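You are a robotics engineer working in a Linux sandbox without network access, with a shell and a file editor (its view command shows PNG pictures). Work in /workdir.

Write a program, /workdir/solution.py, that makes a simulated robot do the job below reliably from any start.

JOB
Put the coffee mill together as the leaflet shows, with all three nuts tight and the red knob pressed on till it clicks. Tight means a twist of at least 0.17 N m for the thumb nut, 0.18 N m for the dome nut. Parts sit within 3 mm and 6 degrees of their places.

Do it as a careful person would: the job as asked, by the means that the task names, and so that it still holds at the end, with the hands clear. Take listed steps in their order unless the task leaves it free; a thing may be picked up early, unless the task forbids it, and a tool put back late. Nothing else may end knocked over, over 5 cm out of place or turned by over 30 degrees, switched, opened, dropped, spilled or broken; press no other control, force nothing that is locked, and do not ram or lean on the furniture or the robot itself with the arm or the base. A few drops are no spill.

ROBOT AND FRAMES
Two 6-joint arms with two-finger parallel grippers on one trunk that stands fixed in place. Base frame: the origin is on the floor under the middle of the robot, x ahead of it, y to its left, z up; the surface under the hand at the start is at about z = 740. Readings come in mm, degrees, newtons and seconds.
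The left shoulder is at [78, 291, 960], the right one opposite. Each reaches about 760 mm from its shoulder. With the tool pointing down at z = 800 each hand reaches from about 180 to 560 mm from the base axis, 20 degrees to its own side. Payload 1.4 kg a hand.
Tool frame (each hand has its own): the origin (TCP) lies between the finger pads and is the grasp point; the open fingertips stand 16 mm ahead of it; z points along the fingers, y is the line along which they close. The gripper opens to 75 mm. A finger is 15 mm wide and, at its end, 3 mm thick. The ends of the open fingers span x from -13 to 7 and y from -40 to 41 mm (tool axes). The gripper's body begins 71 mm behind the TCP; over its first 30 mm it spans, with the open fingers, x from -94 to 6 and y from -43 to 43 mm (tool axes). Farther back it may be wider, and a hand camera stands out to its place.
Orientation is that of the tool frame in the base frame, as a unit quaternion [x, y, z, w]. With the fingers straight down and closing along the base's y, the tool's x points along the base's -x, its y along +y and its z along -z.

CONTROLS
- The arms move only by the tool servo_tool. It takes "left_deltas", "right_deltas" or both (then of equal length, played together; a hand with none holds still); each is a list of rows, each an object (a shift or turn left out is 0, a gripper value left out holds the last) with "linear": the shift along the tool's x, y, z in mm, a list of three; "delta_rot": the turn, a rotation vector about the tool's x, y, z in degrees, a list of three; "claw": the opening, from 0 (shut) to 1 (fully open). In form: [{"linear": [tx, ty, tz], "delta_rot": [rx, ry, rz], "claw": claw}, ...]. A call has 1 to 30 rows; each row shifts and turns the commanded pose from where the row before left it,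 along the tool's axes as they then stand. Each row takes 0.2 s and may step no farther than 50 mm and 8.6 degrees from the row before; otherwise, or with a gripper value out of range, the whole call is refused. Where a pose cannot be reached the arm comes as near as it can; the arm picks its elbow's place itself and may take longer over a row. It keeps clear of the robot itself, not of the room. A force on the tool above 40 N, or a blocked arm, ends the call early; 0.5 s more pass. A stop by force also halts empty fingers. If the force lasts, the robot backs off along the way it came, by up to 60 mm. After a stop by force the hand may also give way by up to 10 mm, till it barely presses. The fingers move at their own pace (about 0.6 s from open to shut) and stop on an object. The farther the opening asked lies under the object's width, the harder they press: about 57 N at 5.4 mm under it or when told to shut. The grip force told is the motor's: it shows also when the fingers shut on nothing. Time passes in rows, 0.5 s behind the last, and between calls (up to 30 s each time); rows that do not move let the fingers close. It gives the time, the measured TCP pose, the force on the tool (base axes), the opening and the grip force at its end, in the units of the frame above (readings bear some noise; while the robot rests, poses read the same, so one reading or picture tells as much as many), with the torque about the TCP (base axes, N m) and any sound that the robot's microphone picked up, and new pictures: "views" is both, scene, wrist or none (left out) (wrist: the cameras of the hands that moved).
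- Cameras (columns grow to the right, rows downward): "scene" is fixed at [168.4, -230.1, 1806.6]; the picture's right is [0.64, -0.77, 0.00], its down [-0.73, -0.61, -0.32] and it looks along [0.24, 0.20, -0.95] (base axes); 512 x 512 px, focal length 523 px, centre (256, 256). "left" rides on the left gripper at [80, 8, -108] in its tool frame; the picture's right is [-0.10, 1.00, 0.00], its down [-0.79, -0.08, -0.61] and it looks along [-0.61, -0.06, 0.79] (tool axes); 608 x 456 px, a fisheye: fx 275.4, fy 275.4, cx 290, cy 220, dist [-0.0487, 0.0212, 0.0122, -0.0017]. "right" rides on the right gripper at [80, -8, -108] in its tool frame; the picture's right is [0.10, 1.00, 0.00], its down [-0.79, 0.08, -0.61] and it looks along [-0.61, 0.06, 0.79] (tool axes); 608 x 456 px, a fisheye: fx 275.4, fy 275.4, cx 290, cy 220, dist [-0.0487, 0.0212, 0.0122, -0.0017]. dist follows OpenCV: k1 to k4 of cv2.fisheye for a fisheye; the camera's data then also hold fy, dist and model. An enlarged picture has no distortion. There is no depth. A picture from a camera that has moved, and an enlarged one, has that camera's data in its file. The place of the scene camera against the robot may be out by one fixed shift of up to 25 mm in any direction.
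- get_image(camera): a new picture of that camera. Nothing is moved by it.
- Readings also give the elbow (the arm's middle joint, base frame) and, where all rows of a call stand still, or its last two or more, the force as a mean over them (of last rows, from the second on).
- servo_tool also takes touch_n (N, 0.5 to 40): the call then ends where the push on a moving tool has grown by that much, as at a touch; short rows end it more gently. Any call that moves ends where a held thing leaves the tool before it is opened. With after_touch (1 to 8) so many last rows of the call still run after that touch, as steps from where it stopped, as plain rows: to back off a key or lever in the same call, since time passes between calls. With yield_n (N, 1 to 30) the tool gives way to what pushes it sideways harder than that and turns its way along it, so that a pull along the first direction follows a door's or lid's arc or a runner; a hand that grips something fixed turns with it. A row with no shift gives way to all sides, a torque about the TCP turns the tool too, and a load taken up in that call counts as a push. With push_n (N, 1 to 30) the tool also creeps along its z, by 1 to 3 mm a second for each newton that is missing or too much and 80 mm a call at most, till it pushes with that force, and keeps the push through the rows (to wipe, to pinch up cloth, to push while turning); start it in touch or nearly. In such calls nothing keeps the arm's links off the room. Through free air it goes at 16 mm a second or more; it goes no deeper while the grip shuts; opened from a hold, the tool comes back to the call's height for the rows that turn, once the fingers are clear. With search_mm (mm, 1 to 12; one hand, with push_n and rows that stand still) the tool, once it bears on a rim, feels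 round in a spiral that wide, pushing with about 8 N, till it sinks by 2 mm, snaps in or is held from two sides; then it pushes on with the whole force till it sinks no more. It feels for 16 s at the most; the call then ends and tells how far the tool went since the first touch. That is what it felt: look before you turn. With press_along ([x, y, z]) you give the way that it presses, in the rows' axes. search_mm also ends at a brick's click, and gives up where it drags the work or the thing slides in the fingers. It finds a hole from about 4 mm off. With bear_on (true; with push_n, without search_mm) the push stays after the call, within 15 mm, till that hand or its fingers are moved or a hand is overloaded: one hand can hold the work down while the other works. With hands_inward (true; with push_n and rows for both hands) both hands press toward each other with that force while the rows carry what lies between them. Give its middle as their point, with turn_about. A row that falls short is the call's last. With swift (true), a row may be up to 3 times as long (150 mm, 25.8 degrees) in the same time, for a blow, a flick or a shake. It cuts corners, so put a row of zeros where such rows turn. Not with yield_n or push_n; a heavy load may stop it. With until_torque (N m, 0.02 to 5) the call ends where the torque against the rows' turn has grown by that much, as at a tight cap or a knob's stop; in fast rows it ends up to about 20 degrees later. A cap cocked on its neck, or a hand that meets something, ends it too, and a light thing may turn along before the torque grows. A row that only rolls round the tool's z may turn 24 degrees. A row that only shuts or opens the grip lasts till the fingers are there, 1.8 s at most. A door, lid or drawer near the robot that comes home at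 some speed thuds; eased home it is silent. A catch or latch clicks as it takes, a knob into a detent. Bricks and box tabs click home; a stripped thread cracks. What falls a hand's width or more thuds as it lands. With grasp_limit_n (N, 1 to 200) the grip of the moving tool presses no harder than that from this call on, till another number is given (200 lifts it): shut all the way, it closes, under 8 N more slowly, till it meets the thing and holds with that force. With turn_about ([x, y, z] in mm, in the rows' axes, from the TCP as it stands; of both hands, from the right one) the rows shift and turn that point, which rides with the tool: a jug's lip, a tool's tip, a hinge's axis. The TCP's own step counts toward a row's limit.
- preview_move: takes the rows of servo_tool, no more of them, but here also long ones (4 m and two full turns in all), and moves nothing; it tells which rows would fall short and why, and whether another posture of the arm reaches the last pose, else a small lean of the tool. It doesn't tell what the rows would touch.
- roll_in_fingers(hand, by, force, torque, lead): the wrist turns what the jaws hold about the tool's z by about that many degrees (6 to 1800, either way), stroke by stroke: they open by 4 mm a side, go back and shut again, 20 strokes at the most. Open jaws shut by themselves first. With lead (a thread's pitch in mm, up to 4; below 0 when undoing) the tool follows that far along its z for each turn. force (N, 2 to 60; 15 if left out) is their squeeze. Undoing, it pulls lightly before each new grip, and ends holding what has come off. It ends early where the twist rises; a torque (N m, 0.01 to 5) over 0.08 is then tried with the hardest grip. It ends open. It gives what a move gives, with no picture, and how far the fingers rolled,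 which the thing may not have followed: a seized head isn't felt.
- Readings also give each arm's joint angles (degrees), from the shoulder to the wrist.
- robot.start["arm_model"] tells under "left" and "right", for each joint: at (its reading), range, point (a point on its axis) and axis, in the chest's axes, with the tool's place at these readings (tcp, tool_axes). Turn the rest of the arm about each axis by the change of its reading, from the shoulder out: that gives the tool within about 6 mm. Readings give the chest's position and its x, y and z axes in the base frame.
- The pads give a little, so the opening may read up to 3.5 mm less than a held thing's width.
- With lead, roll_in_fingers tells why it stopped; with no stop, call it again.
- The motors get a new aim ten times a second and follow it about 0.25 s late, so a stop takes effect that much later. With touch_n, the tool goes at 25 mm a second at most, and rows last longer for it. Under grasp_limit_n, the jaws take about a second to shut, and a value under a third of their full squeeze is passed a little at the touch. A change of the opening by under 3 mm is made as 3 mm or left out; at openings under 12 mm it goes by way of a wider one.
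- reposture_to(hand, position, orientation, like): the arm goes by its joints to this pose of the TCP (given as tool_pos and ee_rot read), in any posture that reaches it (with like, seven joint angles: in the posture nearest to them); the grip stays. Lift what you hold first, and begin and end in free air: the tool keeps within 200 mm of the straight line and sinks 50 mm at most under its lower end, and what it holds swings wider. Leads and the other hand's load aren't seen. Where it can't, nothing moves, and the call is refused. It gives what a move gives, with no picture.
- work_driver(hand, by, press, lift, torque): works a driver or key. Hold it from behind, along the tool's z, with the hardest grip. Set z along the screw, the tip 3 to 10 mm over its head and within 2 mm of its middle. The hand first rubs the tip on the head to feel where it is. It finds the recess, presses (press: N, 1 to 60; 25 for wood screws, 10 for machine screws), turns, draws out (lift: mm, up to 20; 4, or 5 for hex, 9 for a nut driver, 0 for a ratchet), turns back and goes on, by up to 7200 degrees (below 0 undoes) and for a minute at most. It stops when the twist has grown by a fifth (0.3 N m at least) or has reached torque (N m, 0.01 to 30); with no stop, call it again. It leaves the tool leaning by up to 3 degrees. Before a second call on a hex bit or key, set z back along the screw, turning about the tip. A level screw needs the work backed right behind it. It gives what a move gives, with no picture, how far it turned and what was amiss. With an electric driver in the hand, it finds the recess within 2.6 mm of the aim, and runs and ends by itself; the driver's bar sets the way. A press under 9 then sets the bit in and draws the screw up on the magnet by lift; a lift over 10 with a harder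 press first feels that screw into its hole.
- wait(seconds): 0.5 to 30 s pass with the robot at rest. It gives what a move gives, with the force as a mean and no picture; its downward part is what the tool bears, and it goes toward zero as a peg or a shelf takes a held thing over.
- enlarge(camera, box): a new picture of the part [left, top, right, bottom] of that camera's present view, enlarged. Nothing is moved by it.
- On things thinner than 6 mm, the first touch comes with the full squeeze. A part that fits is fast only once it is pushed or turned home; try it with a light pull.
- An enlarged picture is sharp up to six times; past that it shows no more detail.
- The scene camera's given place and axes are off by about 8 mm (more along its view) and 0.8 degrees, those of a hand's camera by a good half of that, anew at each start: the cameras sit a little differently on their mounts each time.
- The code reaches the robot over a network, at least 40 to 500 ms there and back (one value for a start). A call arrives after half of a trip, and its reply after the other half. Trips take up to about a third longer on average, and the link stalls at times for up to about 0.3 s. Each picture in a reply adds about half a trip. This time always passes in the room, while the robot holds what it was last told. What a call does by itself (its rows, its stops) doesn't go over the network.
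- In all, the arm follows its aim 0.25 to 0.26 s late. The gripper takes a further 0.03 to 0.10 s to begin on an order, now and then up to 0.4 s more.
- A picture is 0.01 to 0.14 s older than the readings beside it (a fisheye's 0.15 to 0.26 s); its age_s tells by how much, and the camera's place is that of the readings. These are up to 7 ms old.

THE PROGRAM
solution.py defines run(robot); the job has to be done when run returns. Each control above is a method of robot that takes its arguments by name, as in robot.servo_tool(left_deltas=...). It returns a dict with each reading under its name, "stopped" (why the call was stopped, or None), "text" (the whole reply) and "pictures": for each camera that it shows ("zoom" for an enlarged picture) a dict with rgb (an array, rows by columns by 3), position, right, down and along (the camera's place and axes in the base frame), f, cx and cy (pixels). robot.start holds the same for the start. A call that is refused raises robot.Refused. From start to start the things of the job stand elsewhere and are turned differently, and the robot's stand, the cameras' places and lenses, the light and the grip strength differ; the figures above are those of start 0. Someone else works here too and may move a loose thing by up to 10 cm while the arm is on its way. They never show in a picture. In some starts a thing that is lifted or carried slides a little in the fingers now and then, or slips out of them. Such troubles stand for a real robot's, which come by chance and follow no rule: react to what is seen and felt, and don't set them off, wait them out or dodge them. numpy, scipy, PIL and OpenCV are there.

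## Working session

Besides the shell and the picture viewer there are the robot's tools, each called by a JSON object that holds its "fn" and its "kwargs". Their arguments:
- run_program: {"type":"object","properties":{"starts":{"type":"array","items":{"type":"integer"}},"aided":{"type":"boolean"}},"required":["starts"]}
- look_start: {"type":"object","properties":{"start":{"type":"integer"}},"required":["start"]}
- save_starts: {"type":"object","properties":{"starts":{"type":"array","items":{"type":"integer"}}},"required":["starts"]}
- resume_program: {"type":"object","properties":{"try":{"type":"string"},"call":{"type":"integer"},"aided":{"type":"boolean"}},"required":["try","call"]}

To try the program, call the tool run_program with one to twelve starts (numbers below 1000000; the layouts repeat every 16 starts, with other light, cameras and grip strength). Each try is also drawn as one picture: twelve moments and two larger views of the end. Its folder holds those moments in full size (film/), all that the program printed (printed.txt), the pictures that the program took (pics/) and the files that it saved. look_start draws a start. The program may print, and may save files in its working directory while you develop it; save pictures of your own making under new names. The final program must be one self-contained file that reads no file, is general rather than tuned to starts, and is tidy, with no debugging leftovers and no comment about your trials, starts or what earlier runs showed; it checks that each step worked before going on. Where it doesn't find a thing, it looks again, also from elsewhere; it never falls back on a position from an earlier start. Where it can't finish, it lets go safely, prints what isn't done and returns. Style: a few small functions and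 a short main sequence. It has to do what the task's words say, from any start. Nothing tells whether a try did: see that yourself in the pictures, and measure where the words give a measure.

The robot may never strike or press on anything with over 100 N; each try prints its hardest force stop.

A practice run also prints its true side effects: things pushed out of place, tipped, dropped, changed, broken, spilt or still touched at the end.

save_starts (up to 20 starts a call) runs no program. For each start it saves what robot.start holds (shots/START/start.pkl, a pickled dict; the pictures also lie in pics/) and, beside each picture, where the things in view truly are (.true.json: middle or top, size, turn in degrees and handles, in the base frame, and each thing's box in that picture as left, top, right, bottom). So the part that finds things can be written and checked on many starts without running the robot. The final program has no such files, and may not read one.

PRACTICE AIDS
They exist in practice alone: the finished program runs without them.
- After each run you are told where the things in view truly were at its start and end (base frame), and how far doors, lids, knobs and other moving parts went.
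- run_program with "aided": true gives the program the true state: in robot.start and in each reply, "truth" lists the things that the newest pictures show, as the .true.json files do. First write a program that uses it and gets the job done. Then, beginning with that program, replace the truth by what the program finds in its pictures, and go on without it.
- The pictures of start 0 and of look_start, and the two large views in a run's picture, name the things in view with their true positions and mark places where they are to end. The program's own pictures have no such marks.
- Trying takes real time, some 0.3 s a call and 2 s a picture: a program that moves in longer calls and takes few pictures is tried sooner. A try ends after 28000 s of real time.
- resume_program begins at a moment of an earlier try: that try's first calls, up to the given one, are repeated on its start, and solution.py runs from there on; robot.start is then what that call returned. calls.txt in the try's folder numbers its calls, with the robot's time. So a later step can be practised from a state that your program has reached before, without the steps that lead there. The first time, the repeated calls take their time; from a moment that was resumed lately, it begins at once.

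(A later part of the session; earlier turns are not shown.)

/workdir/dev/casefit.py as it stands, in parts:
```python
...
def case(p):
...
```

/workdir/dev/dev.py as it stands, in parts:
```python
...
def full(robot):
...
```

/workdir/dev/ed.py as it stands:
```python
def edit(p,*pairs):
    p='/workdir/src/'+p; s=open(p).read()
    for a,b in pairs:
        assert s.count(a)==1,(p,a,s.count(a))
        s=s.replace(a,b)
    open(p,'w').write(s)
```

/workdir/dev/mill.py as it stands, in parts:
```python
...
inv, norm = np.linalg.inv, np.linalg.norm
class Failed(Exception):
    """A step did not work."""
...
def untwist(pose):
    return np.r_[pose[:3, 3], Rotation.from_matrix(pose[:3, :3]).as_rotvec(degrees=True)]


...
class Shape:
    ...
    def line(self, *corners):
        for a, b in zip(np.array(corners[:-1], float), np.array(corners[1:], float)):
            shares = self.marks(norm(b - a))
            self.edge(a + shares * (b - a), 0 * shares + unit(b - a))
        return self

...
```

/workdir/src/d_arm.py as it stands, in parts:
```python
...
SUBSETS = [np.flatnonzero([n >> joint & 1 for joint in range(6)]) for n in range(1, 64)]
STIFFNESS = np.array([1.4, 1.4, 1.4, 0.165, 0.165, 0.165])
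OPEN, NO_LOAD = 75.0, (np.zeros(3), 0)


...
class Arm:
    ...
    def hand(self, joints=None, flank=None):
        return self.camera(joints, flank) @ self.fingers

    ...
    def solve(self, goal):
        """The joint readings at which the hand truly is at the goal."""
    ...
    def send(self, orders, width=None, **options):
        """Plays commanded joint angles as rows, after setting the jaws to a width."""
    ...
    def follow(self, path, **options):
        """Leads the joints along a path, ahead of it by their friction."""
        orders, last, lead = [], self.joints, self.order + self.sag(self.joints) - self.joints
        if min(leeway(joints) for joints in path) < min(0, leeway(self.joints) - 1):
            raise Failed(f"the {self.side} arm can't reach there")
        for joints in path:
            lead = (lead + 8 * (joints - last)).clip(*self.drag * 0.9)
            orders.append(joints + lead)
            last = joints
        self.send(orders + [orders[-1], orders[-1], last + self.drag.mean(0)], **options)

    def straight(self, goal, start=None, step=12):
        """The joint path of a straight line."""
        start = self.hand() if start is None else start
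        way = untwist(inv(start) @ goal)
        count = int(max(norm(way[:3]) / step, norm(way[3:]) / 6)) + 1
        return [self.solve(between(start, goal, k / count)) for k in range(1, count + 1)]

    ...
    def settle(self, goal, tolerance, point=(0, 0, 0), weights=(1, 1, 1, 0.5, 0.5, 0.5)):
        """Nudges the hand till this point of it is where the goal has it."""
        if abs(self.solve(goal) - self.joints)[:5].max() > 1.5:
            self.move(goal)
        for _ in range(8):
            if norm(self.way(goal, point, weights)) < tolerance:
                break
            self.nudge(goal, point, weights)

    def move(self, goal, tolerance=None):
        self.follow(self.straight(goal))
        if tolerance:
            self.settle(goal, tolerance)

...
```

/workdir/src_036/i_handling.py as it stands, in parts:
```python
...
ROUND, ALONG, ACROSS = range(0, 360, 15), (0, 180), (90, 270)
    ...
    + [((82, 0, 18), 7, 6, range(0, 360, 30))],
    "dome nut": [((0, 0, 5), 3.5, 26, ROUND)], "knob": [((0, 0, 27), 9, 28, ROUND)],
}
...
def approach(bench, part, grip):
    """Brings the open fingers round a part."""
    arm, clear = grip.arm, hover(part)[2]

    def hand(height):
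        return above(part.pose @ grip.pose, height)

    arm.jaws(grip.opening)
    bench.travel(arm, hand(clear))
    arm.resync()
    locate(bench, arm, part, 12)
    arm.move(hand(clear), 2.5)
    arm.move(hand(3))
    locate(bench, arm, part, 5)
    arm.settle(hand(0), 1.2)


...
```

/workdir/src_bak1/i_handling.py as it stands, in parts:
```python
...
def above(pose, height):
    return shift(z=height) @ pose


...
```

```bash
cd /workdir; cat src/l_case.py src/m_crank.py src/z_main.py
```

```text
# ---------------------------------------------------------------- the case and its drawer

DRAWER_HOME, PULL = shift(0, -62, 12), np.array([0, -26.7, 24.5])
SUPERSTRUCTURE = Shape().turned((36, TOP), (36, 200)).block((-62, 62), (-62, 62), (TOP, 120)).block((-48, 48), (-90, 0), (12, 57))


def awkwardness(case):
    """How hard it is for upright hands to turn the three nuts when the case stands so; at 9 they can't."""
    reach = min(norm(case[:2, 3] - shoulder(side)[:2]) for side in SIDES)
    strokes = [max(stroke(side, case, stud) for side in SIDES) for stud in STUDS]
    if not 260 < reach < 375 or min(strokes) < 50:
        return 9
    return sum(100 / stroke for stroke in strokes) - 1.6 + max(0, reach - 355) / 40 + abs(case[1, 3]) / 400


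def pushes(bench):
    """The ways of setting the shut fingers against the drawer's pull."""
    for yaw, tilt, lean_out in product(range(0, 360, 30), (0, 16, 32, 48), (12, 24)):
        hand = about((0, 0, 21), (lean_out, 0, 0)) @ pinching((0, 0, 21), yaw, tilt)
        skin = apply(hand, gripper(0).skin)
        for arm in bench.arms:
            yield Grip(arm, shift(y=PULL[1] - skin[skin[:, 2] < 33, 1].max()) @ hand, -SPARE)


def drawer_fits(bench, case):
    """Tells whether the hands can slide the drawer in when the case stands so."""
    trial, drawer = Bench(bench.arms, case), Thing("drawer", case @ DRAWER_HOME)
    trial.things += [thing for thing in bench.things if thing.kind not in SHAPES]
    out = case[:3, :3] @ (0, -1, 0)
    return (min(thing.gap(drawer.skin() + 125 * out) for thing in trial.things[1:]) > 12
            and any(grip.ease(trial, frame(out * DRAWER_LEFT_OUT) @ drawer.pose, 80 * out + (0, 0, 30), ()) > 0.6
                    for grip in grips(trial, drawer, drawer.pose, (0, 16, 32)) if grip.pose[1, 3] < 10)
            and any(push.ease(trial, drawer.pose, 65 * out + (0, 0, 20), ()) > 0.5 for push in pushes(trial)))


def can_take(bench, part):
    return any(grip.ease(bench, part.pose, hover(part), [part]) > 0.35 for grip in grips(bench, part, part.pose))


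def hemmed_in(bench, case):
    """The parts that can be taken now, but not when the mill is built up there."""
    trial = Bench(bench.arms, case)
    trial.things += [Thing("mill", case, SUPERSTRUCTURE)] + [thing for thing in bench.things[2:] if thing.carrier is None]
    return [part for part in bench.loose() if not can_take(trial, part) and can_take(bench, part)]


def zone(start, goal, lane):
    """The corners of the ground that the case needs on its way, and the drawer before it."""
    corners = [apply(between(start, goal, share), list(product((-70, 70), (-70, 70), [0]))) for share in np.linspace(0, 1, 13)]
    return corners + [apply(goal, list(product((-44, 44), (-200, -70), [0])))] * lane


def stand_for(bench, lane):
    """The best pose for the case, with a lane for the drawer or handy for the nuts, and what is in the way."""
    now, options = on_mat(*bench.case.pose[:2, 3], heading(bench.case.pose[:3, 0])), []
    for dx, dy, by in product(range(-300, 141, 20), range(-160, 161, 20), range(-180, 180, 12)):
        case = shift(dx, dy) @ now @ turn(z=by)
        effort = (np.hypot(dx, dy) / 250 + abs(by) / 150 + (by / 130) ** 2 + 1) * any((dx, dy, by))
        later = min(awkwardness(case), 1.8 + norm(case[:2, 3] - (300, 0)) / 250 if lane else 9)
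        if bench.trunk.pose[0, 3] + 265 < case[0, 3] < 600 and later < 9:
            options.append((effort + later, case, any((dx, dy, by))))
    things = [thing for thing in bench.things if thing.carrier is None and thing not in (bench.case, bench.trunk)]
    costs = [{"spindle": 2.5, "drawer": 1.5}.get(thing.kind, 1) if thing.kind in KIT and can_take(bench, thing) else 99
             for thing in things]
    marks = np.array([footprint([thing.skin()], 16) for thing in things] + [~bench.inside(-5)])
    marks[:, footprint([bench.case.skin()], 3)] = False
    lane_marks = marks & np.array([thing.kind != "drawer" for thing in things] + [True])[:, None, None]
    best = (50, None, [])
    for effort, case, moves in sorted(options, key=lambda option: option[0]):
        if effort < best[0]:
            blocking = marks[:, footprint(zone(now, case, False))].any(1) | lane_marks[:, footprint(zone(case, case, lane))].any(1)
            cost = effort + np.dot(costs + [99], blocking)
            if cost < best[0] and (not lane or drawer_fits(bench, case)):
                best = (cost, case if moves else None, [thing for thing, blocks in zip(things, blocking) if blocks])
    if best[0] == 50:
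        raise Failed("there is no good place for the case")
    return best[1:]


def skim(bench, goal):
    """Carries the case toward a pose, just over the mat, as far as one grip serves."""
    case = bench.case
    pairs = rated(bench, case, case.pose, grips(bench, case, case.pose, TILTS[:6]))
    for share in (1, 0.7, 0.5, 0.3):
        stop = between(level(case.pose), goal, share)
        halfway = between(level(case.pose), goal, share / 2)
        plan = choose(bench, case, [pair for pair in pairs if pair[1].ease(bench, halfway, hover(case), [case]) > 0], [stop], hover(case))
        if plan:
            break
    else:
        raise Failed("no grip serves for the case")
    grip, arm = plan[0], plan[0].arm
    log("skim", arm.side, share, slant(grip.pose), grip.pose[:3, 3], stop[:2, 3], heading(stop[:3, 0]))
    take(bench, case, grip)
    start = level(case.pose)
    steps = int(norm(untwist(inv(start) @ stop) / (10, 10, 10, 4, 4, 4))) + 1
    arm.move(above(start @ inv(case.local), 14))
    arm.follow([arm.solve(above(between(start, stop, k / steps) @ inv(case.local), 14)) for k in range(1, steps + 1)])
    log("skimmed", untwist(inv(stop) @ case.pose))
    arm.move(above(stop @ inv(case.local), 2))
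    arm.load = NO_LOAD
    arm.move(stop @ inv(case.local))
    log("lowered", untwist(inv(stop) @ case.pose))
    let_go(arm, case, hover(case))
    see_mill(bench, arm.look(case.middle(), 140))


def find_case(bench):
    """Looks for the case where it was, and then all round there."""
    case = bench.case
    view, now = bench.watch(case.middle(), 170, [case, *bench.carried(case)]), on_mat(*case.pose[:2, 3], heading(case.pose[:3, 0]))
    case.put(now)
    pose, found, _ = see_case(view, now, bench.solids([case]))
    if found < 0.6:
        view = view.arm.look()
        guesses = [shift(x, y) @ now @ turn(z=yaw) for x, y, yaw in product((-70, 0, 70), (-70, 0, 70), range(-40, 41, 8))]
        case.put(seek(view, CASE, guesses, 45, within(15, 3), tries=8, slack=3)[0])
        view = bench.watch(case.middle(), 170, [case, *bench.carried(case)])
        pose, found, _ = see_case(view, case.pose, bench.solids([case]))
    log("case", case, view, pose, found, [])
    case.put(now if found < 0.5 else pose)
    if found < 0.5:
        raise Failed("the case was not found")


def stand_case(bench, lane):
    """Clears the ground that is needed and moves the case, till it stands well."""
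    for _ in range(5):
        goal, blocking = stand_for(bench, lane)
        stand = bench.case.pose if goal is None else goal
        blocking += [part for part in hemmed_in(bench, stand) if part not in blocking]
        log("stand", stand[:2, 3], heading(stand[:3, 0]), goal is None, [thing.kind for thing in blocking])
        later = stand if awkwardness(stand) < 1.8 else on_mat(300, 0, heading(stand[:3, 0]))
        bench.reserved = footprint(zone(level(bench.case.pose), stand, lane) + zone(stand, later, False), 20)
        for part in sorted(blocking, key=lambda part: -norm(part.middle() - bench.case.middle())):
            carry(bench, part, shifting(bench, part, part.middle()))
        if goal is None:
            return
        skim(bench, goal)
    raise Failed("the case does not come to stand well")


def push_home(bench, drawer):
    """Pushes the drawer in by its pull, with the shut fingers."""
    home = bench.case.pose @ DRAWER_HOME
    _, ahead, higher = apply(inv(home) @ drawer.pose, PULL) - PULL
    out = 9 - ahead
    push = max(pushes(bench), key=lambda push: push.ease(bench, home, -out * home[:3, 1], [drawer])
               * (1.2 if norm(push.arm.pose[:3, 3] - home[:3, 3]) < 200 else 1))
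    arm = push.arm

    def hand(out, up=0):
        return bench.case.pose @ DRAWER_HOME @ shift(0, -out, up) @ push.pose

    log("push", arm.side, slant(push.pose), heading(push.pose[:3, 1]) - 90)
    arm.jaws(0)
    bench.travel(arm, hand(out, 25))
    see_mill(bench, arm.look(bench.case.middle(), 140))
    arm.move(hand(out, 0.7 * higher), 1.5)
    arm.follow(arm.straight(hand(-8), step=6))
    log("pushed", untwist(inv(hand(0)) @ arm.pose), arm.reply[arm.side + "_contact_force"])
    arm.move(hand(12))
    drawer.put(bench.case.pose @ DRAWER_HOME, bench.case)
    bench.travel(arm, raised(arm, arm.joints, 100))


def shut_drawer(bench, drawer):
    """Looks at the drawer in the case, and pushes it till it is home."""
    drawer.seat.local = DRAWER_HOME
    for tolerance in (1.5, 2, 2.5, 2.5, 2.8):
        drawer.seat.watch(70, 0.5)
        if drawer.seat.miss()[2] < tolerance:
            return
        push_home(bench, drawer)
    raise Failed("the drawer does not go home")


def insert_drawer(bench, drawer):
    if drawer.carrier is None or drawer.seat.miss()[2] > 90:
        stand_case(bench, True)
        bench.reserved[:] = False
        fitting = Fitting(bench, drawer, [0], (0, -62))
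        fitting.enter(fitting.seat.entries[0], 16)
        fitting.look()
        fitting.slide(DRAWER_LEFT_OUT)
        let_go(fitting.arm, drawer, (0, 0, 30), bench.case)
    shut_drawer(bench, drawer)
# ---------------------------------------------------------------- the crank, its nut and its knob

SWEEP = Shape().turned((32, 190), (112, 258), (130, 298), (130, 420), outline=False)


def see_square(bench, spindle):
    """Finds how the spindle's square end is turned."""
    view = bench.watch(apply(spindle.pose, (0, 0, 80)), 45, bench.carried(bench.case))
    see_mill(bench, view)
    see_spindle(bench, view)
    others = bench.solids([spindle]) + spindle.solids()
    pose, found, _ = max((fit([view], SQUARE, spindle.pose @ turn(z=yaw), within(0.3, (0.1, 0.1, 1)), 0.3, others)
                          for yaw in range(0, 90, 3)), key=lambda result: result[1])
    log("square", Thing("square", spindle.pose, SQUARE), view, pose, found, others)
    spindle.put(spindle.pose @ turn(z=heading((inv(spindle.pose) @ pose)[:3, 0])), bench.case)


def mount_crank(bench, crank):
    """Sets the crank on the spindle's tip, and tries it a little turned either way till it takes the square."""
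    if seated(crank):
        return
    if crank.carrier is None:
        see_square(bench, bench.named("spindle")[0])
    fitting = Fitting(bench, crank, range(0, 360, 90), usable=lambda grip: grip.width > 20 and slant(grip.pose) < 35)
    fitting.enter(fitting.seat.entries[0])
    first = fitting.seat.local
    for yaw in (0, 5, -5, 10, -10, 15, -15, 22, -22):
        fitting.arm.move(fitting.hand(13))
        fitting.seat.local = first @ turn(z=yaw)
        fitting.arm.move(fitting.hand(13), 1.5)
        if fitting.lower(-2, 2.5, (0.8,)):
            break
    else:
        raise Failed("the crank does not take the square")
    fitting.leave()
    if not seated(crank):
        raise Failed("the crank is not on its seat")


def crank_at(bench, angle):
    """The crank's pose when it points so far from the case's x."""
    crank = bench.named("crank")[0]
    return bench.case.pose @ turn(z=angle - heading(crank.local[:3, 0])) @ crank.local


def watch_crank(bench):
    """Looks where the crank points, from the case's x."""
    crank = bench.named("crank")[0]
    view = bench.watch(apply(crank.pose, (20, 0, -20)), 120, bench.carried(bench.case))
    see_mill(bench, view)
    see_crank(bench, view)
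    return heading(crank.local[:3, 0])


def forks(bench, arms, yaws, tilts):
    """The ways of putting two fingers round the crank's end, or round the knob on it."""
    height, width = (27, 28) if bench.carried(bench.named("crank")[0]) else (1, 20)
    return [Grip(arm, pinching((82, 0, height + tilt / 30), yaw, tilt) @ shift(z=tilt / 20), width)
            for arm, yaw, tilt in product(arms, yaws, tilts)]


def fork(bench, grip):
    """Puts two fingers round the crank's end, with a little play."""
    arm, crank = grip.arm, bench.named("crank")[0]
    arm.jaws(grip.opening + 8)
    bench.travel(arm, above(crank.pose @ grip.pose, 40))
    arm.resync()
    view = arm.look(apply(crank.pose, (40, 0, -20)), 120)
    see_mill(bench, view)
    see_crank(bench, view)
    arm.move(above(crank.pose @ grip.pose, 40), 3)
    arm.move(crank.pose @ grip.pose, 1.5)
    arm.jaws(grip.width + 2)


def unfork(arm):
    arm.busy = False
    arm.jaws(arm.width + SPARE + 6)
    arm.move(above(arm.pose, 40))


def lead_round(grip, poses):
    """Leads the crank through these poses; that it rattles between the fingers does no harm."""
    for k in range(1, len(poses), 6):
        with suppress(Slipped):
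            grip.arm.follow([grip.arm.solve(pose @ grip.pose) for pose in poses[k:k + 6]])
    with suppress(Slipped):
        grip.arm.settle(poses[-1] @ grip.pose, 0.8)


def turn_crank(bench, wanted, tolerance):
    """Leads the crank round till it points the wanted way."""
    crank = bench.named("crank")[0]
    turning = [crank, *bench.carried(crank)]
    for _ in range(6):
        angle = watch_crank(bench)
        by = wrap(wanted - angle)
        log("crank", angle, by)
        if abs(by) < tolerance:
            return
        options = [(share * min(grip.ease(bench, crank_at(bench, angle + by * part), hover(crank), turning)
                                for part in (0, share / 2, share)) ** 0.3, share, grip)
                   for share in (1, 0.6, 0.3) for grip in forks(bench, bench.arms, (0, 30, -30, 180, 150, 210), (0, 20, 40))]
        worth, share, grip = max(options, key=lambda option: option[0])
        if worth == 0:
            raise Failed("no hand gets to the crank")
        fork(bench, grip)
        lead_round(grip, [crank_at(bench, step) for step in np.linspace(angle, angle + by * share, int(abs(by * share) / 5) + 2)])
        crank.put(crank_at(bench, angle + by * share), bench.case)
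        unfork(grip.arm)
    raise Failed("the crank does not point the right way")


def steadying(bench, arm):
    """Where the crank should point for this hand to hold it, clear of the one that turns the nut, and the grip."""
    crank, now, options = bench.named("crank")[0], watch_crank(bench), []
    sweep = Thing("sweep", bench.case.pose, SWEEP)
    for by, grip in product(range(-180, 180, 12), forks(bench, [arm], (180, 160, 200, 140, 220), (60, 70, 80))):
        pose = crank_at(bench, now + by)
        ease = grip.ease(bench, pose, hover(crank), [crank]) / (1 - slant(grip.pose) / 100)
        if ease > 0:
            room = min(sweep.gap(apply(above(pose @ grip.pose, up), gripper(grip.opening).skin)) for up in (0, 20))
            options.append((ease + min(room, 10) / 30 - abs(by) / 1000 - 0.2 * (by != 0), now + by, grip))
    if not options:
        raise Failed("no hand gets to the crank")
    log("steadying", max(options, key=lambda option: option[0])[:2], now)
    return max(options, key=lambda option: option[0])[1:]


def screw_dome_nut(bench, nut):
    """One hand holds the crank while the other turns the nut."""
    arm = min(bench.arms, key=lambda arm: norm(bench.case.pose[:2, 3] - shoulder(arm.side)[:2]))
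    angle, grip = steadying(bench, bench.other(arm))
    if abs(wrap(angle - heading(bench.named("crank")[0].local[:3, 0]))) > 5:
        turn_crank(bench, angle, 5)
    screwing = Screwing(bench, nut, arm, (0, 0))
    arm.busy = True
    fork(bench, grip)
    arm.busy, grip.arm.busy = False, True
    screwing.finish()
    bench.park(arm)
    unfork(grip.arm)


def press_knob(bench, knob):
    """Presses on the knob with the fingertips, harder and harder, till it clicks."""
    tips = [Grip(arm, pinching((0, 0, 35.5), yaw, tilt), 7 - SPARE) for arm, yaw, tilt in product(bench.arms, ROUND, (0, 10, 20))]
    pairs = rated(bench, knob, knob.pose, tips)
    if not pairs:
        raise Failed("no hand gets to the knob")
    arm, on_top = pairs[0][1].arm, pairs[0][1].pose
    approach(bench, knob, pairs[0][1])
    try:
        for force in range(6, 31 if bench.mishaps else 27, 4):
            if not arm.clicks:
                arm.load = ((0, 0, 16), -force)
                arm.move(knob.seat.pose() @ on_top)
                log("press", force, untwist(inv(knob.seat.pose()) @ arm.pose @ inv(on_top)), arm.reply[arm.side + "_contact_force"], arm.clicks)
    finally:
        arm.load = NO_LOAD
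    arm.move(above(arm.pose, 30))


def mount_knob(bench, knob):
    if not knob.mounted():
        turn_crank(bench, 0, 3)
        fitting = Fitting(bench, knob, ROUND, (82, 0), lambda grip: slant(grip.pose) < 30)
        for arm in bench.arms:
            arm.clicks = 0
        fitting.enter(fitting.seat.entries[0])
        fitting.slide(3)
        fitting.leave()
    if not any(arm.clicks for arm in bench.arms):
        press_knob(bench, knob)
    knob.seat.watch(8)
    if not (any(arm.clicks for arm in bench.arms) and seated(knob)):
        raise Failed("the knob did not click home")
# ---------------------------------------------------------------- the job

def withdraw(bench, arm):
    """Takes a hand back from its work, with the part that it still holds."""
    arm.busy = False
    arm.resync()
    for thing in bench.carried(arm):
        if thing is bench.case or arm.width < 3:
            thing.put(thing.pose)
            thing.astray, arm.load = True, NO_LOAD
    if not bench.carried(arm):
        arm.jaws(min(OPEN, arm.width + SPARE))
    if arm.haven is not None:
        haven, arm.haven = arm.haven, None
        arm.shunned.append(arm.bound_for)
        arm.move(haven)


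def free_hands(bench):
    for arm in bench.arms:
        withdraw(bench, arm)
    for part in [part for arm in bench.arms for part in bench.carried(arm)]:
        carry(bench, part, shifting(bench, part, part.middle()))


def on_mill(part, enough):
    """Looks from two sides whether a part that was on its way to its seat has come to rest there."""
    for aside in (0, 40) if part.seat else ():
        with suppress(Lost):
            part.seat.watch(part.seat.clear, enough, aside)
            part.astray = False
            return True
    return False


def recover(bench):
    """After a mishap: frees the hands, and finds the case and whatever has gone astray."""
    free_hands(bench)
    find_case(bench)
    gone = [part for part in bench.things if part.astray and part.kind in KIT and not part.fitted and not on_mill(part, 0.6)]
    for part in gone:
        bench.things.remove(part)
        bench.last_seen = part.middle()
    if missing(bench) - {"block"}:
        survey(bench, bench.last_seen)
    bench.things += [part for part in gone if part.kind in missing(bench) and on_mill(part, 0.42)]


def next_part(bench, kind):
    """The part of a kind that is to be fitted next: one that is on the mill already, or else the nearest."""
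    parts = [part for part in bench.named(kind) if not part.fitted]
    if not parts:
        raise Failed(f"the {kind} was not found")
    return min(parts, key=lambda part: part.pose[0, 3] * (part.carrier is None))


def persist(bench, work):
    """Does a piece of work, putting things in order and trying again after a mishap."""
    for bench.mishaps in range(7):
        try:
            if bench.mishaps:
                recover(bench)
            return work()
        except (Failed, ValueError) as mishap:
            print(f"Held up: {mishap}.")
            log("mishap", mishap)
    raise Failed("it went wrong too often")


def assemble(bench, kind, step):
    part = next_part(bench, kind)
    step(bench, part)
    part.fitted = True


def mount_spindle(bench, spindle):
    if spindle.carrier is None:
        stand_case(bench, False)
        shut_drawer(bench, bench.named("drawer")[0])
    mount(bench, spindle)


def mount_bush(bench, bush):
    bench.named("hopper")[0].seat.watch(3)
    mount(bench, bush)


def last_touches(bench):
    turn_crank(bench, 0, 1.2)
    shut_drawer(bench, bench.named("drawer")[0])


STEPS = (
    ("drawer", insert_drawer),
    ("spindle", mount_spindle),
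    ("ring burr", lambda bench, ring: mount(bench, ring, (0, 180))),
    ("hopper", lambda bench, hopper: mount(bench, hopper, (45, 225))),
    ("thumb nut", screw_thumb_nut),
    ("thumb nut", screw_thumb_nut),
    ("bush", mount_bush),
    ("lid", mount),
    ("collar", mount),
    ("crank", mount_crank),
    ("dome nut", screw_dome_nut),
    ("knob", mount_knob),
)


def leave_off(bench):
    """Sets down whatever is still held, and takes the hands clear."""
    for work in [lambda: free_hands(bench)] + [lambda arm=arm: bench.park(arm) for arm in bench.arms]:
        for _ in range(3):
            with suppress(Failed, ValueError):
                work()
                break


def run(robot):
    arms, bench = [Arm(robot, side) for side in SIDES], None
    to_do = [kind for kind, _ in STEPS] + ["last check"]
    try:
        bench = Bench(arms, calibrate(arms))
        persist(bench, lambda: survey(bench))
        for kind, step in STEPS:
            persist(bench, lambda: assemble(bench, kind, step))
            log("done", kind, bench)
            to_do.pop(0)
        persist(bench, lambda: last_touches(bench))
        print("The mill is together.")
    except Failed as mishap:
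        print(f"Stopped, as {mishap}. Not done: {', '.join(to_do)}.")
    if bench:
        leave_off(bench)
```

```bash
cd /workdir; cat > solution.py <<'E'
import sys; sys.path.insert(0,'/workdir/dev')
from dev import *
def run(robot): full(robot)
E
cd dev; cat ed.py; cat > e1.py <<'E'
from ed import edit
edit('d_arm.py',
('''STIFFNESS = np.array([1.4, 1.4, 1.4, 0.165, 0.165, 0.165])
''','''STIFFNESS = np.array([1.4, 1.4, 1.4, 0.165, 0.165, 0.165])
LAG = np.array([0, 0, 0, 0.45, 0.45, 0.45])  # by how many rows the wrist trails the other joints
'''),
('''ahead of it by their friction."""''','''ahead of it by their friction and their lag."""'''),
('''        for joints in path:
            lead = (lead + 8 * (joints - last)).clip(*self.drag * 0.9)
            orders.append(joints + lead)
            last = joints
        self.send(orders + [orders[-1], orders[-1], last + self.drag.mean(0)], **options)

    def straight(self, goal, start=None, step=12):
        """The joint path of a straight line."""
        start = self.hand() if start is None else start
        way = untwist(inv(start) @ goal)
        count = int(max(norm(way[:3]) / step, norm(way[3:]) / 6)) + 1
''','''        for joints, following in zip(path, [*path[1:], path[-1]]):
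            lead = (lead + 8 * (joints - last)).clip(*self.drag * 0.9)
            orders.append(joints + lead + LAG * (following - last) / 2)
            last = joints
        self.send(orders + [last + lead, last + lead, last + self.drag.mean(0)], **options)

    def short_of(self, goal):
        """The widest angle that a joint before the roll has to turn for the hand to be at the goal."""
        return np.nan_to_num(abs(self.solve(goal) - self.joints)[:5].max())

    def straight(self, goal, step=12):
        """The joint path of a straight line."""
        start = self.hand()
        way = untwist(inv(start) @ goal)
        count = int(max(norm(way[:3]) / step, norm(way[3:]) / 5, self.short_of(goal) / 2.2)) + 1
'''),
('''        if abs(self.solve(goal) - self.joints)[:5].max() > 1.5:
            self.move(goal)
''','''        if self.short_of(goal) > 1.5:
            self.move(goal)
        if self.short_of(goal) > 4:
            raise Failed(f"the {self.side} hand has caught on something")
'''))
edit('l_case.py',
('''    arm.move(above(stop @ inv(case.local), 2))
    arm.load = NO_LOAD
    arm.move(stop @ inv(case.local))
''','''    arm.move(above(stop @ inv(case.local), 5))
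    arm.load = NO_LOAD
    arm.move(above(stop @ inv(case.local), 2))
'''))
edit('i_handling.py',
('''    arm.move(hand(3))
''','''    arm.move(hand(3), 6)
'''),
('"knob": [((0, 0, 27), 9, 28, ROUND)]','"knob": [((0, 0, 27), 9, 27, ROUND)]'))
edit('m_crank.py',('(27, 28) if','(27, 27) if'))
E
python e1.py; grep -n "straight(" ../src/*.py; ls ../runs | tail -15; cat l.sh; cat rep.py; cat t_set.py
```

```text
def edit(p,*pairs):
    p='/workdir/src/'+p; s=open(p).read()
    for a,b in pairs:
        assert s.count(a)==1,(p,a,s.count(a))
        s=s.replace(a,b)
    open(p,'w').write(s)
../src/d_arm.py:136:    def straight(self, goal, step=12):
../src/d_arm.py:181:        self.follow(self.straight(goal))
../src/l_case.py:160:    arm.follow(arm.straight(hand(-8), step=6))
034_start28
034_start30
035_start0
035_start9
036_start17
036_start20
036_start22
036_start23
036_start24
036_start27
036_start29
036_start31
036_start35
036_start46
037_start46
#!/bin/bash
# l.sh RUN from to: compact log
awk -v a=$2 -v b=$3 '{ if (match($0,/^\[[0-9]+\]/)) n=substr($0,2,RLENGTH-2)+0; if (n>=a && n<=b) print }' /workdir/runs/$1/log.txt | grep -v -E "route|^  File|^    |Traceback|^$" | sed -E 's/\[ +/[/g; s/ +/ /g; s/ \]/]/g; s/\. / /g; s/\.\]/]/g; s/found //; s/moved /d/' | cut -c1-${W:-150}
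"""rebuilds the views of a run from its pictures"""
from dev import *
import glob,json
def picture(f):
    d=json.load(open(f[:-4]+'.json')); d['rgb']=cv2.imread(f)[:,:,::-1].copy(); return d
def views(run,arms,upto=10**9,since=0):
    run='/workdir/runs/'+run
    calls=[int(l.split()[0]) for l in open(run+'/calls.txt') if l.split()[-1] in('get_image','enlarge')]
    pics=sorted([f for f in glob.glob(run+'/pics/*.png') if not os.path.basename(f).startswith('000')],key=lambda f:int(os.path.basename(f).split('_')[0]))
    J=np.loadtxt(run+'/joints.txt',ndmin=2); calls=calls[len(calls)-len(pics):] if len(calls)>len(pics) else calls
    out={}; k=0
    for n,f in zip(calls,pics):
        if n>upto: break
        while k<len(J) and J[k,0]<n:
            a=arms[int(J[k,2]<0)]; a.track(J[k,3:9]); a.width=J[k,21]; k+=1
        if n<since: continue
        p=picture(f); a=min(arms,key=lambda a:norm(apply(forward(a.side,a.joints),a.mount[:3,3])-p['position']))
        v=View(p,a.camera(),hand_shape(round(a.width)).placed(a.pose)); v.arm,v.joints,v.flank=a,a.joints,a.flank; out[n]=v
    return out
def show(ims,cols=4,scale=.6):
    import m; m.montage([np.ascontiguousarray(i[::-1,::-1]) for i in ims],'/workdir/dev/m.png',cols,scale)
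"""collects the survey's close views of each part: set.pkl = [(run, kind, view, pose, others)]"""
from rep import *
import re
out=[]
for run in sorted(glob.glob('/workdir/runs/03[46]_start*')):
    if not os.path.exists(run+'/0.pkl'): continue
    n,b=load(run+'/0.pkl'); name=os.path.basename(run)
    L=[(int(m[1]),m[2]) for m in (re.match(r'\[(\d+)\] inspected (.*?) #',l) for l in open(run+'/log.txt')) if m and int(m[1])<=n]
    for a in b.arms: a.joints=lookout(a)
    V=views(name,b.arms,n,L[0][0])
    for k,kind in L:
        v=V[k]; c=v.ray(np.array(v.rgb.shape[1::-1])/2); p=v.camera[:3,3]+c*(755-v.camera[2,3])/c[2]
        T=b.named(kind)
        if not T: continue
        t=min(T,key=lambda t:norm(t.middle()-p))
        if norm(t.middle()-p)<90: out.append((name,k,kind,v,t.pose,b.solids([t,*b.named('kerb')]),v.arm.mat_tint))
for o in out: o[3].arm=None
pickle.dump(out,open('set.pkl','wb')); print(len(out))
```

```bash
cd /workdir/dev; grep -n -E "!!|== done|carry|fetch|found (thumb|dome)" ../runs/036_start29/log.txt | cut -c1-170 | head -60
```

```text
26:[63] found thumb nut 0.78 [356.47  24.89 747.09] 0.07
29:[67] found thumb nut 0.78 [ 386.56 -161.06  746.99] 0.07
33:[71] found dome nut 0.85 [409.54 -35.9  748.04] 0.01
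46:[84] carry lid left 0.0 0.23 [285.   50.  739.8] 0.0
61:[141] fetch drawer left 8.0
94:== done drawer clock None
98:[220] fetch spindle right 32.0
114:== done spindle clock None
115:[249] fetch ring burr left 24.0
152:== done ring burr clock None
153:[312] fetch hopper left 16.0
158:[333] !! the hopper was missed by the fingers <assemble <lambda> mount __init__ fetch pick_up take>
162:[360] fetch hopper left 16.0
188:== done hopper clock None
191:[397] fetch thumb nut left 0.0
195:[411] !! the thumb nut is not where it was <assemble screw_thumb_nut __init__ __init__ fetch pick_up take approach locate>
199:[438] found thumb nut 0.77 [362.46  18.93 751.78] 89.88
202:[440] carry thumb nut left 0.0 0.0 [365.01 -99.17 751.73] 89.88
213:[466] !! the left arm was held up: stopped in row 4 (left hand): the force on the tool passed its limit at 40 N (the readings are from after the stop); the commanded 
214:[470] carry thumb nut left 0.4 0.4 [375.01 -90.85 751.93] 90.82
221:[488] carry thumb nut left 0.0 0.0 [374.91 -90.74 751.94] 90.83
230:[514] carry thumb nut left 0.0 0.0 [374.91 -90.74 751.97] 90.98
239:[536] !! the left arm was held up: stopped in row 4 (left hand): the force on the tool passed its limit at 40 N (the readings are from after the stop); the commanded 
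240:[540] carry thumb nut left 0.6 0.6 [ 366.77 -100.64  751.91] 90.7
247:[556] carry thumb nut right 0.0 0.0 [365.02 -99.18 751.94] 90.86
256:[578] carry thumb nut right 0.0 0.0 [365.07 -99.24 751.94] 90.87
265:[598] carry thumb nut right 0.0 0.0 [365.08 -99.26 751.91] 90.73
274:[618] carry thumb nut right 0.0 0.0 [365.11 -99.28 751.91] 90.72
283:[641] carry thumb nut right 0.0 0.0 [365.17 -99.36 751.89] 90.65
292:[664] carry thumb nut right 0.0 0.0 [365.21 -99.4  751.89] 90.64
302:[686] !! the thumb nut can't be got hold of the right way <assemble screw_thumb_nut __init__ __init__ fetch>
306:[696] carry thumb nut right 24.0 24.0 [365.29 -99.48 751.91] 90.69
315:[720] carry thumb nut left 16.0 16.0 [366.27 -89.67 751.93] 90.8
324:[744] carry thumb nut right 0.0 0.0 [363.53 -95.62 751.96] 90.91
333:[765] carry thumb nut right 0.0 0.0 [363.53 -95.67 751.98] 91.03
342:[785] carry thumb nut right 0.0 0.0 [ 367.27 -100.9   752.  ] 91.09
351:[805] carry thumb nut left 0.0 0.0 [ 367.32 -100.92  752.  ] 91.1
361:[829] !! the thumb nut can't be got hold of the right way <assemble screw_thumb_nut __init__ __init__ fetch>
365:[839] carry thumb nut right 0.0 0.0 [363.53 -95.65 752.01] 91.13
374:[861] carry thumb nut right 0.0 0.0 [363.54 -95.71 752.03] 91.26
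383:[881] carry thumb nut right 0.0 0.0 [363.53 -95.65 752.05] 91.32
392:[903] carry thumb nut right 0.0 0.0 [363.53 -95.6  752.04] 91.29
401:[923] carry thumb nut right 0.0 0.0 [363.53 -95.62 752.03] 91.26
410:[944] carry thumb nut right 0.0 0.0 [ 367.18 -100.86  752.07] 91.41
420:[964] !! the thumb nut can't be got hold of the right way <assemble screw_thumb_nut __init__ __init__ fetch>
424:[974] carry thumb nut left 8.0 8.0 [ 373.67 -100.37  752.05] 91.36
431:[999] carry thumb nut right 0.0 0.0 [363.52 -95.5  751.98] 91.01
440:[1022] carry thumb nut right 0.0 0.0 [363.52 -95.59 751.99] 91.06
449:[1043] carry thumb nut right 0.0 0.0 [363.52 -95.59 751.99] 91.08
458:[1063] carry thumb nut right 0.0 0.0 [363.52 -95.55 752.02] 91.2
467:[1082] carry thumb nut right 0.0 0.0 [363.53 -95.6  752.01] 91.17
477:[1103] !! the thumb nut can't be got hold of the right way <assemble screw_thumb_nut __init__ __init__ fetch>
```

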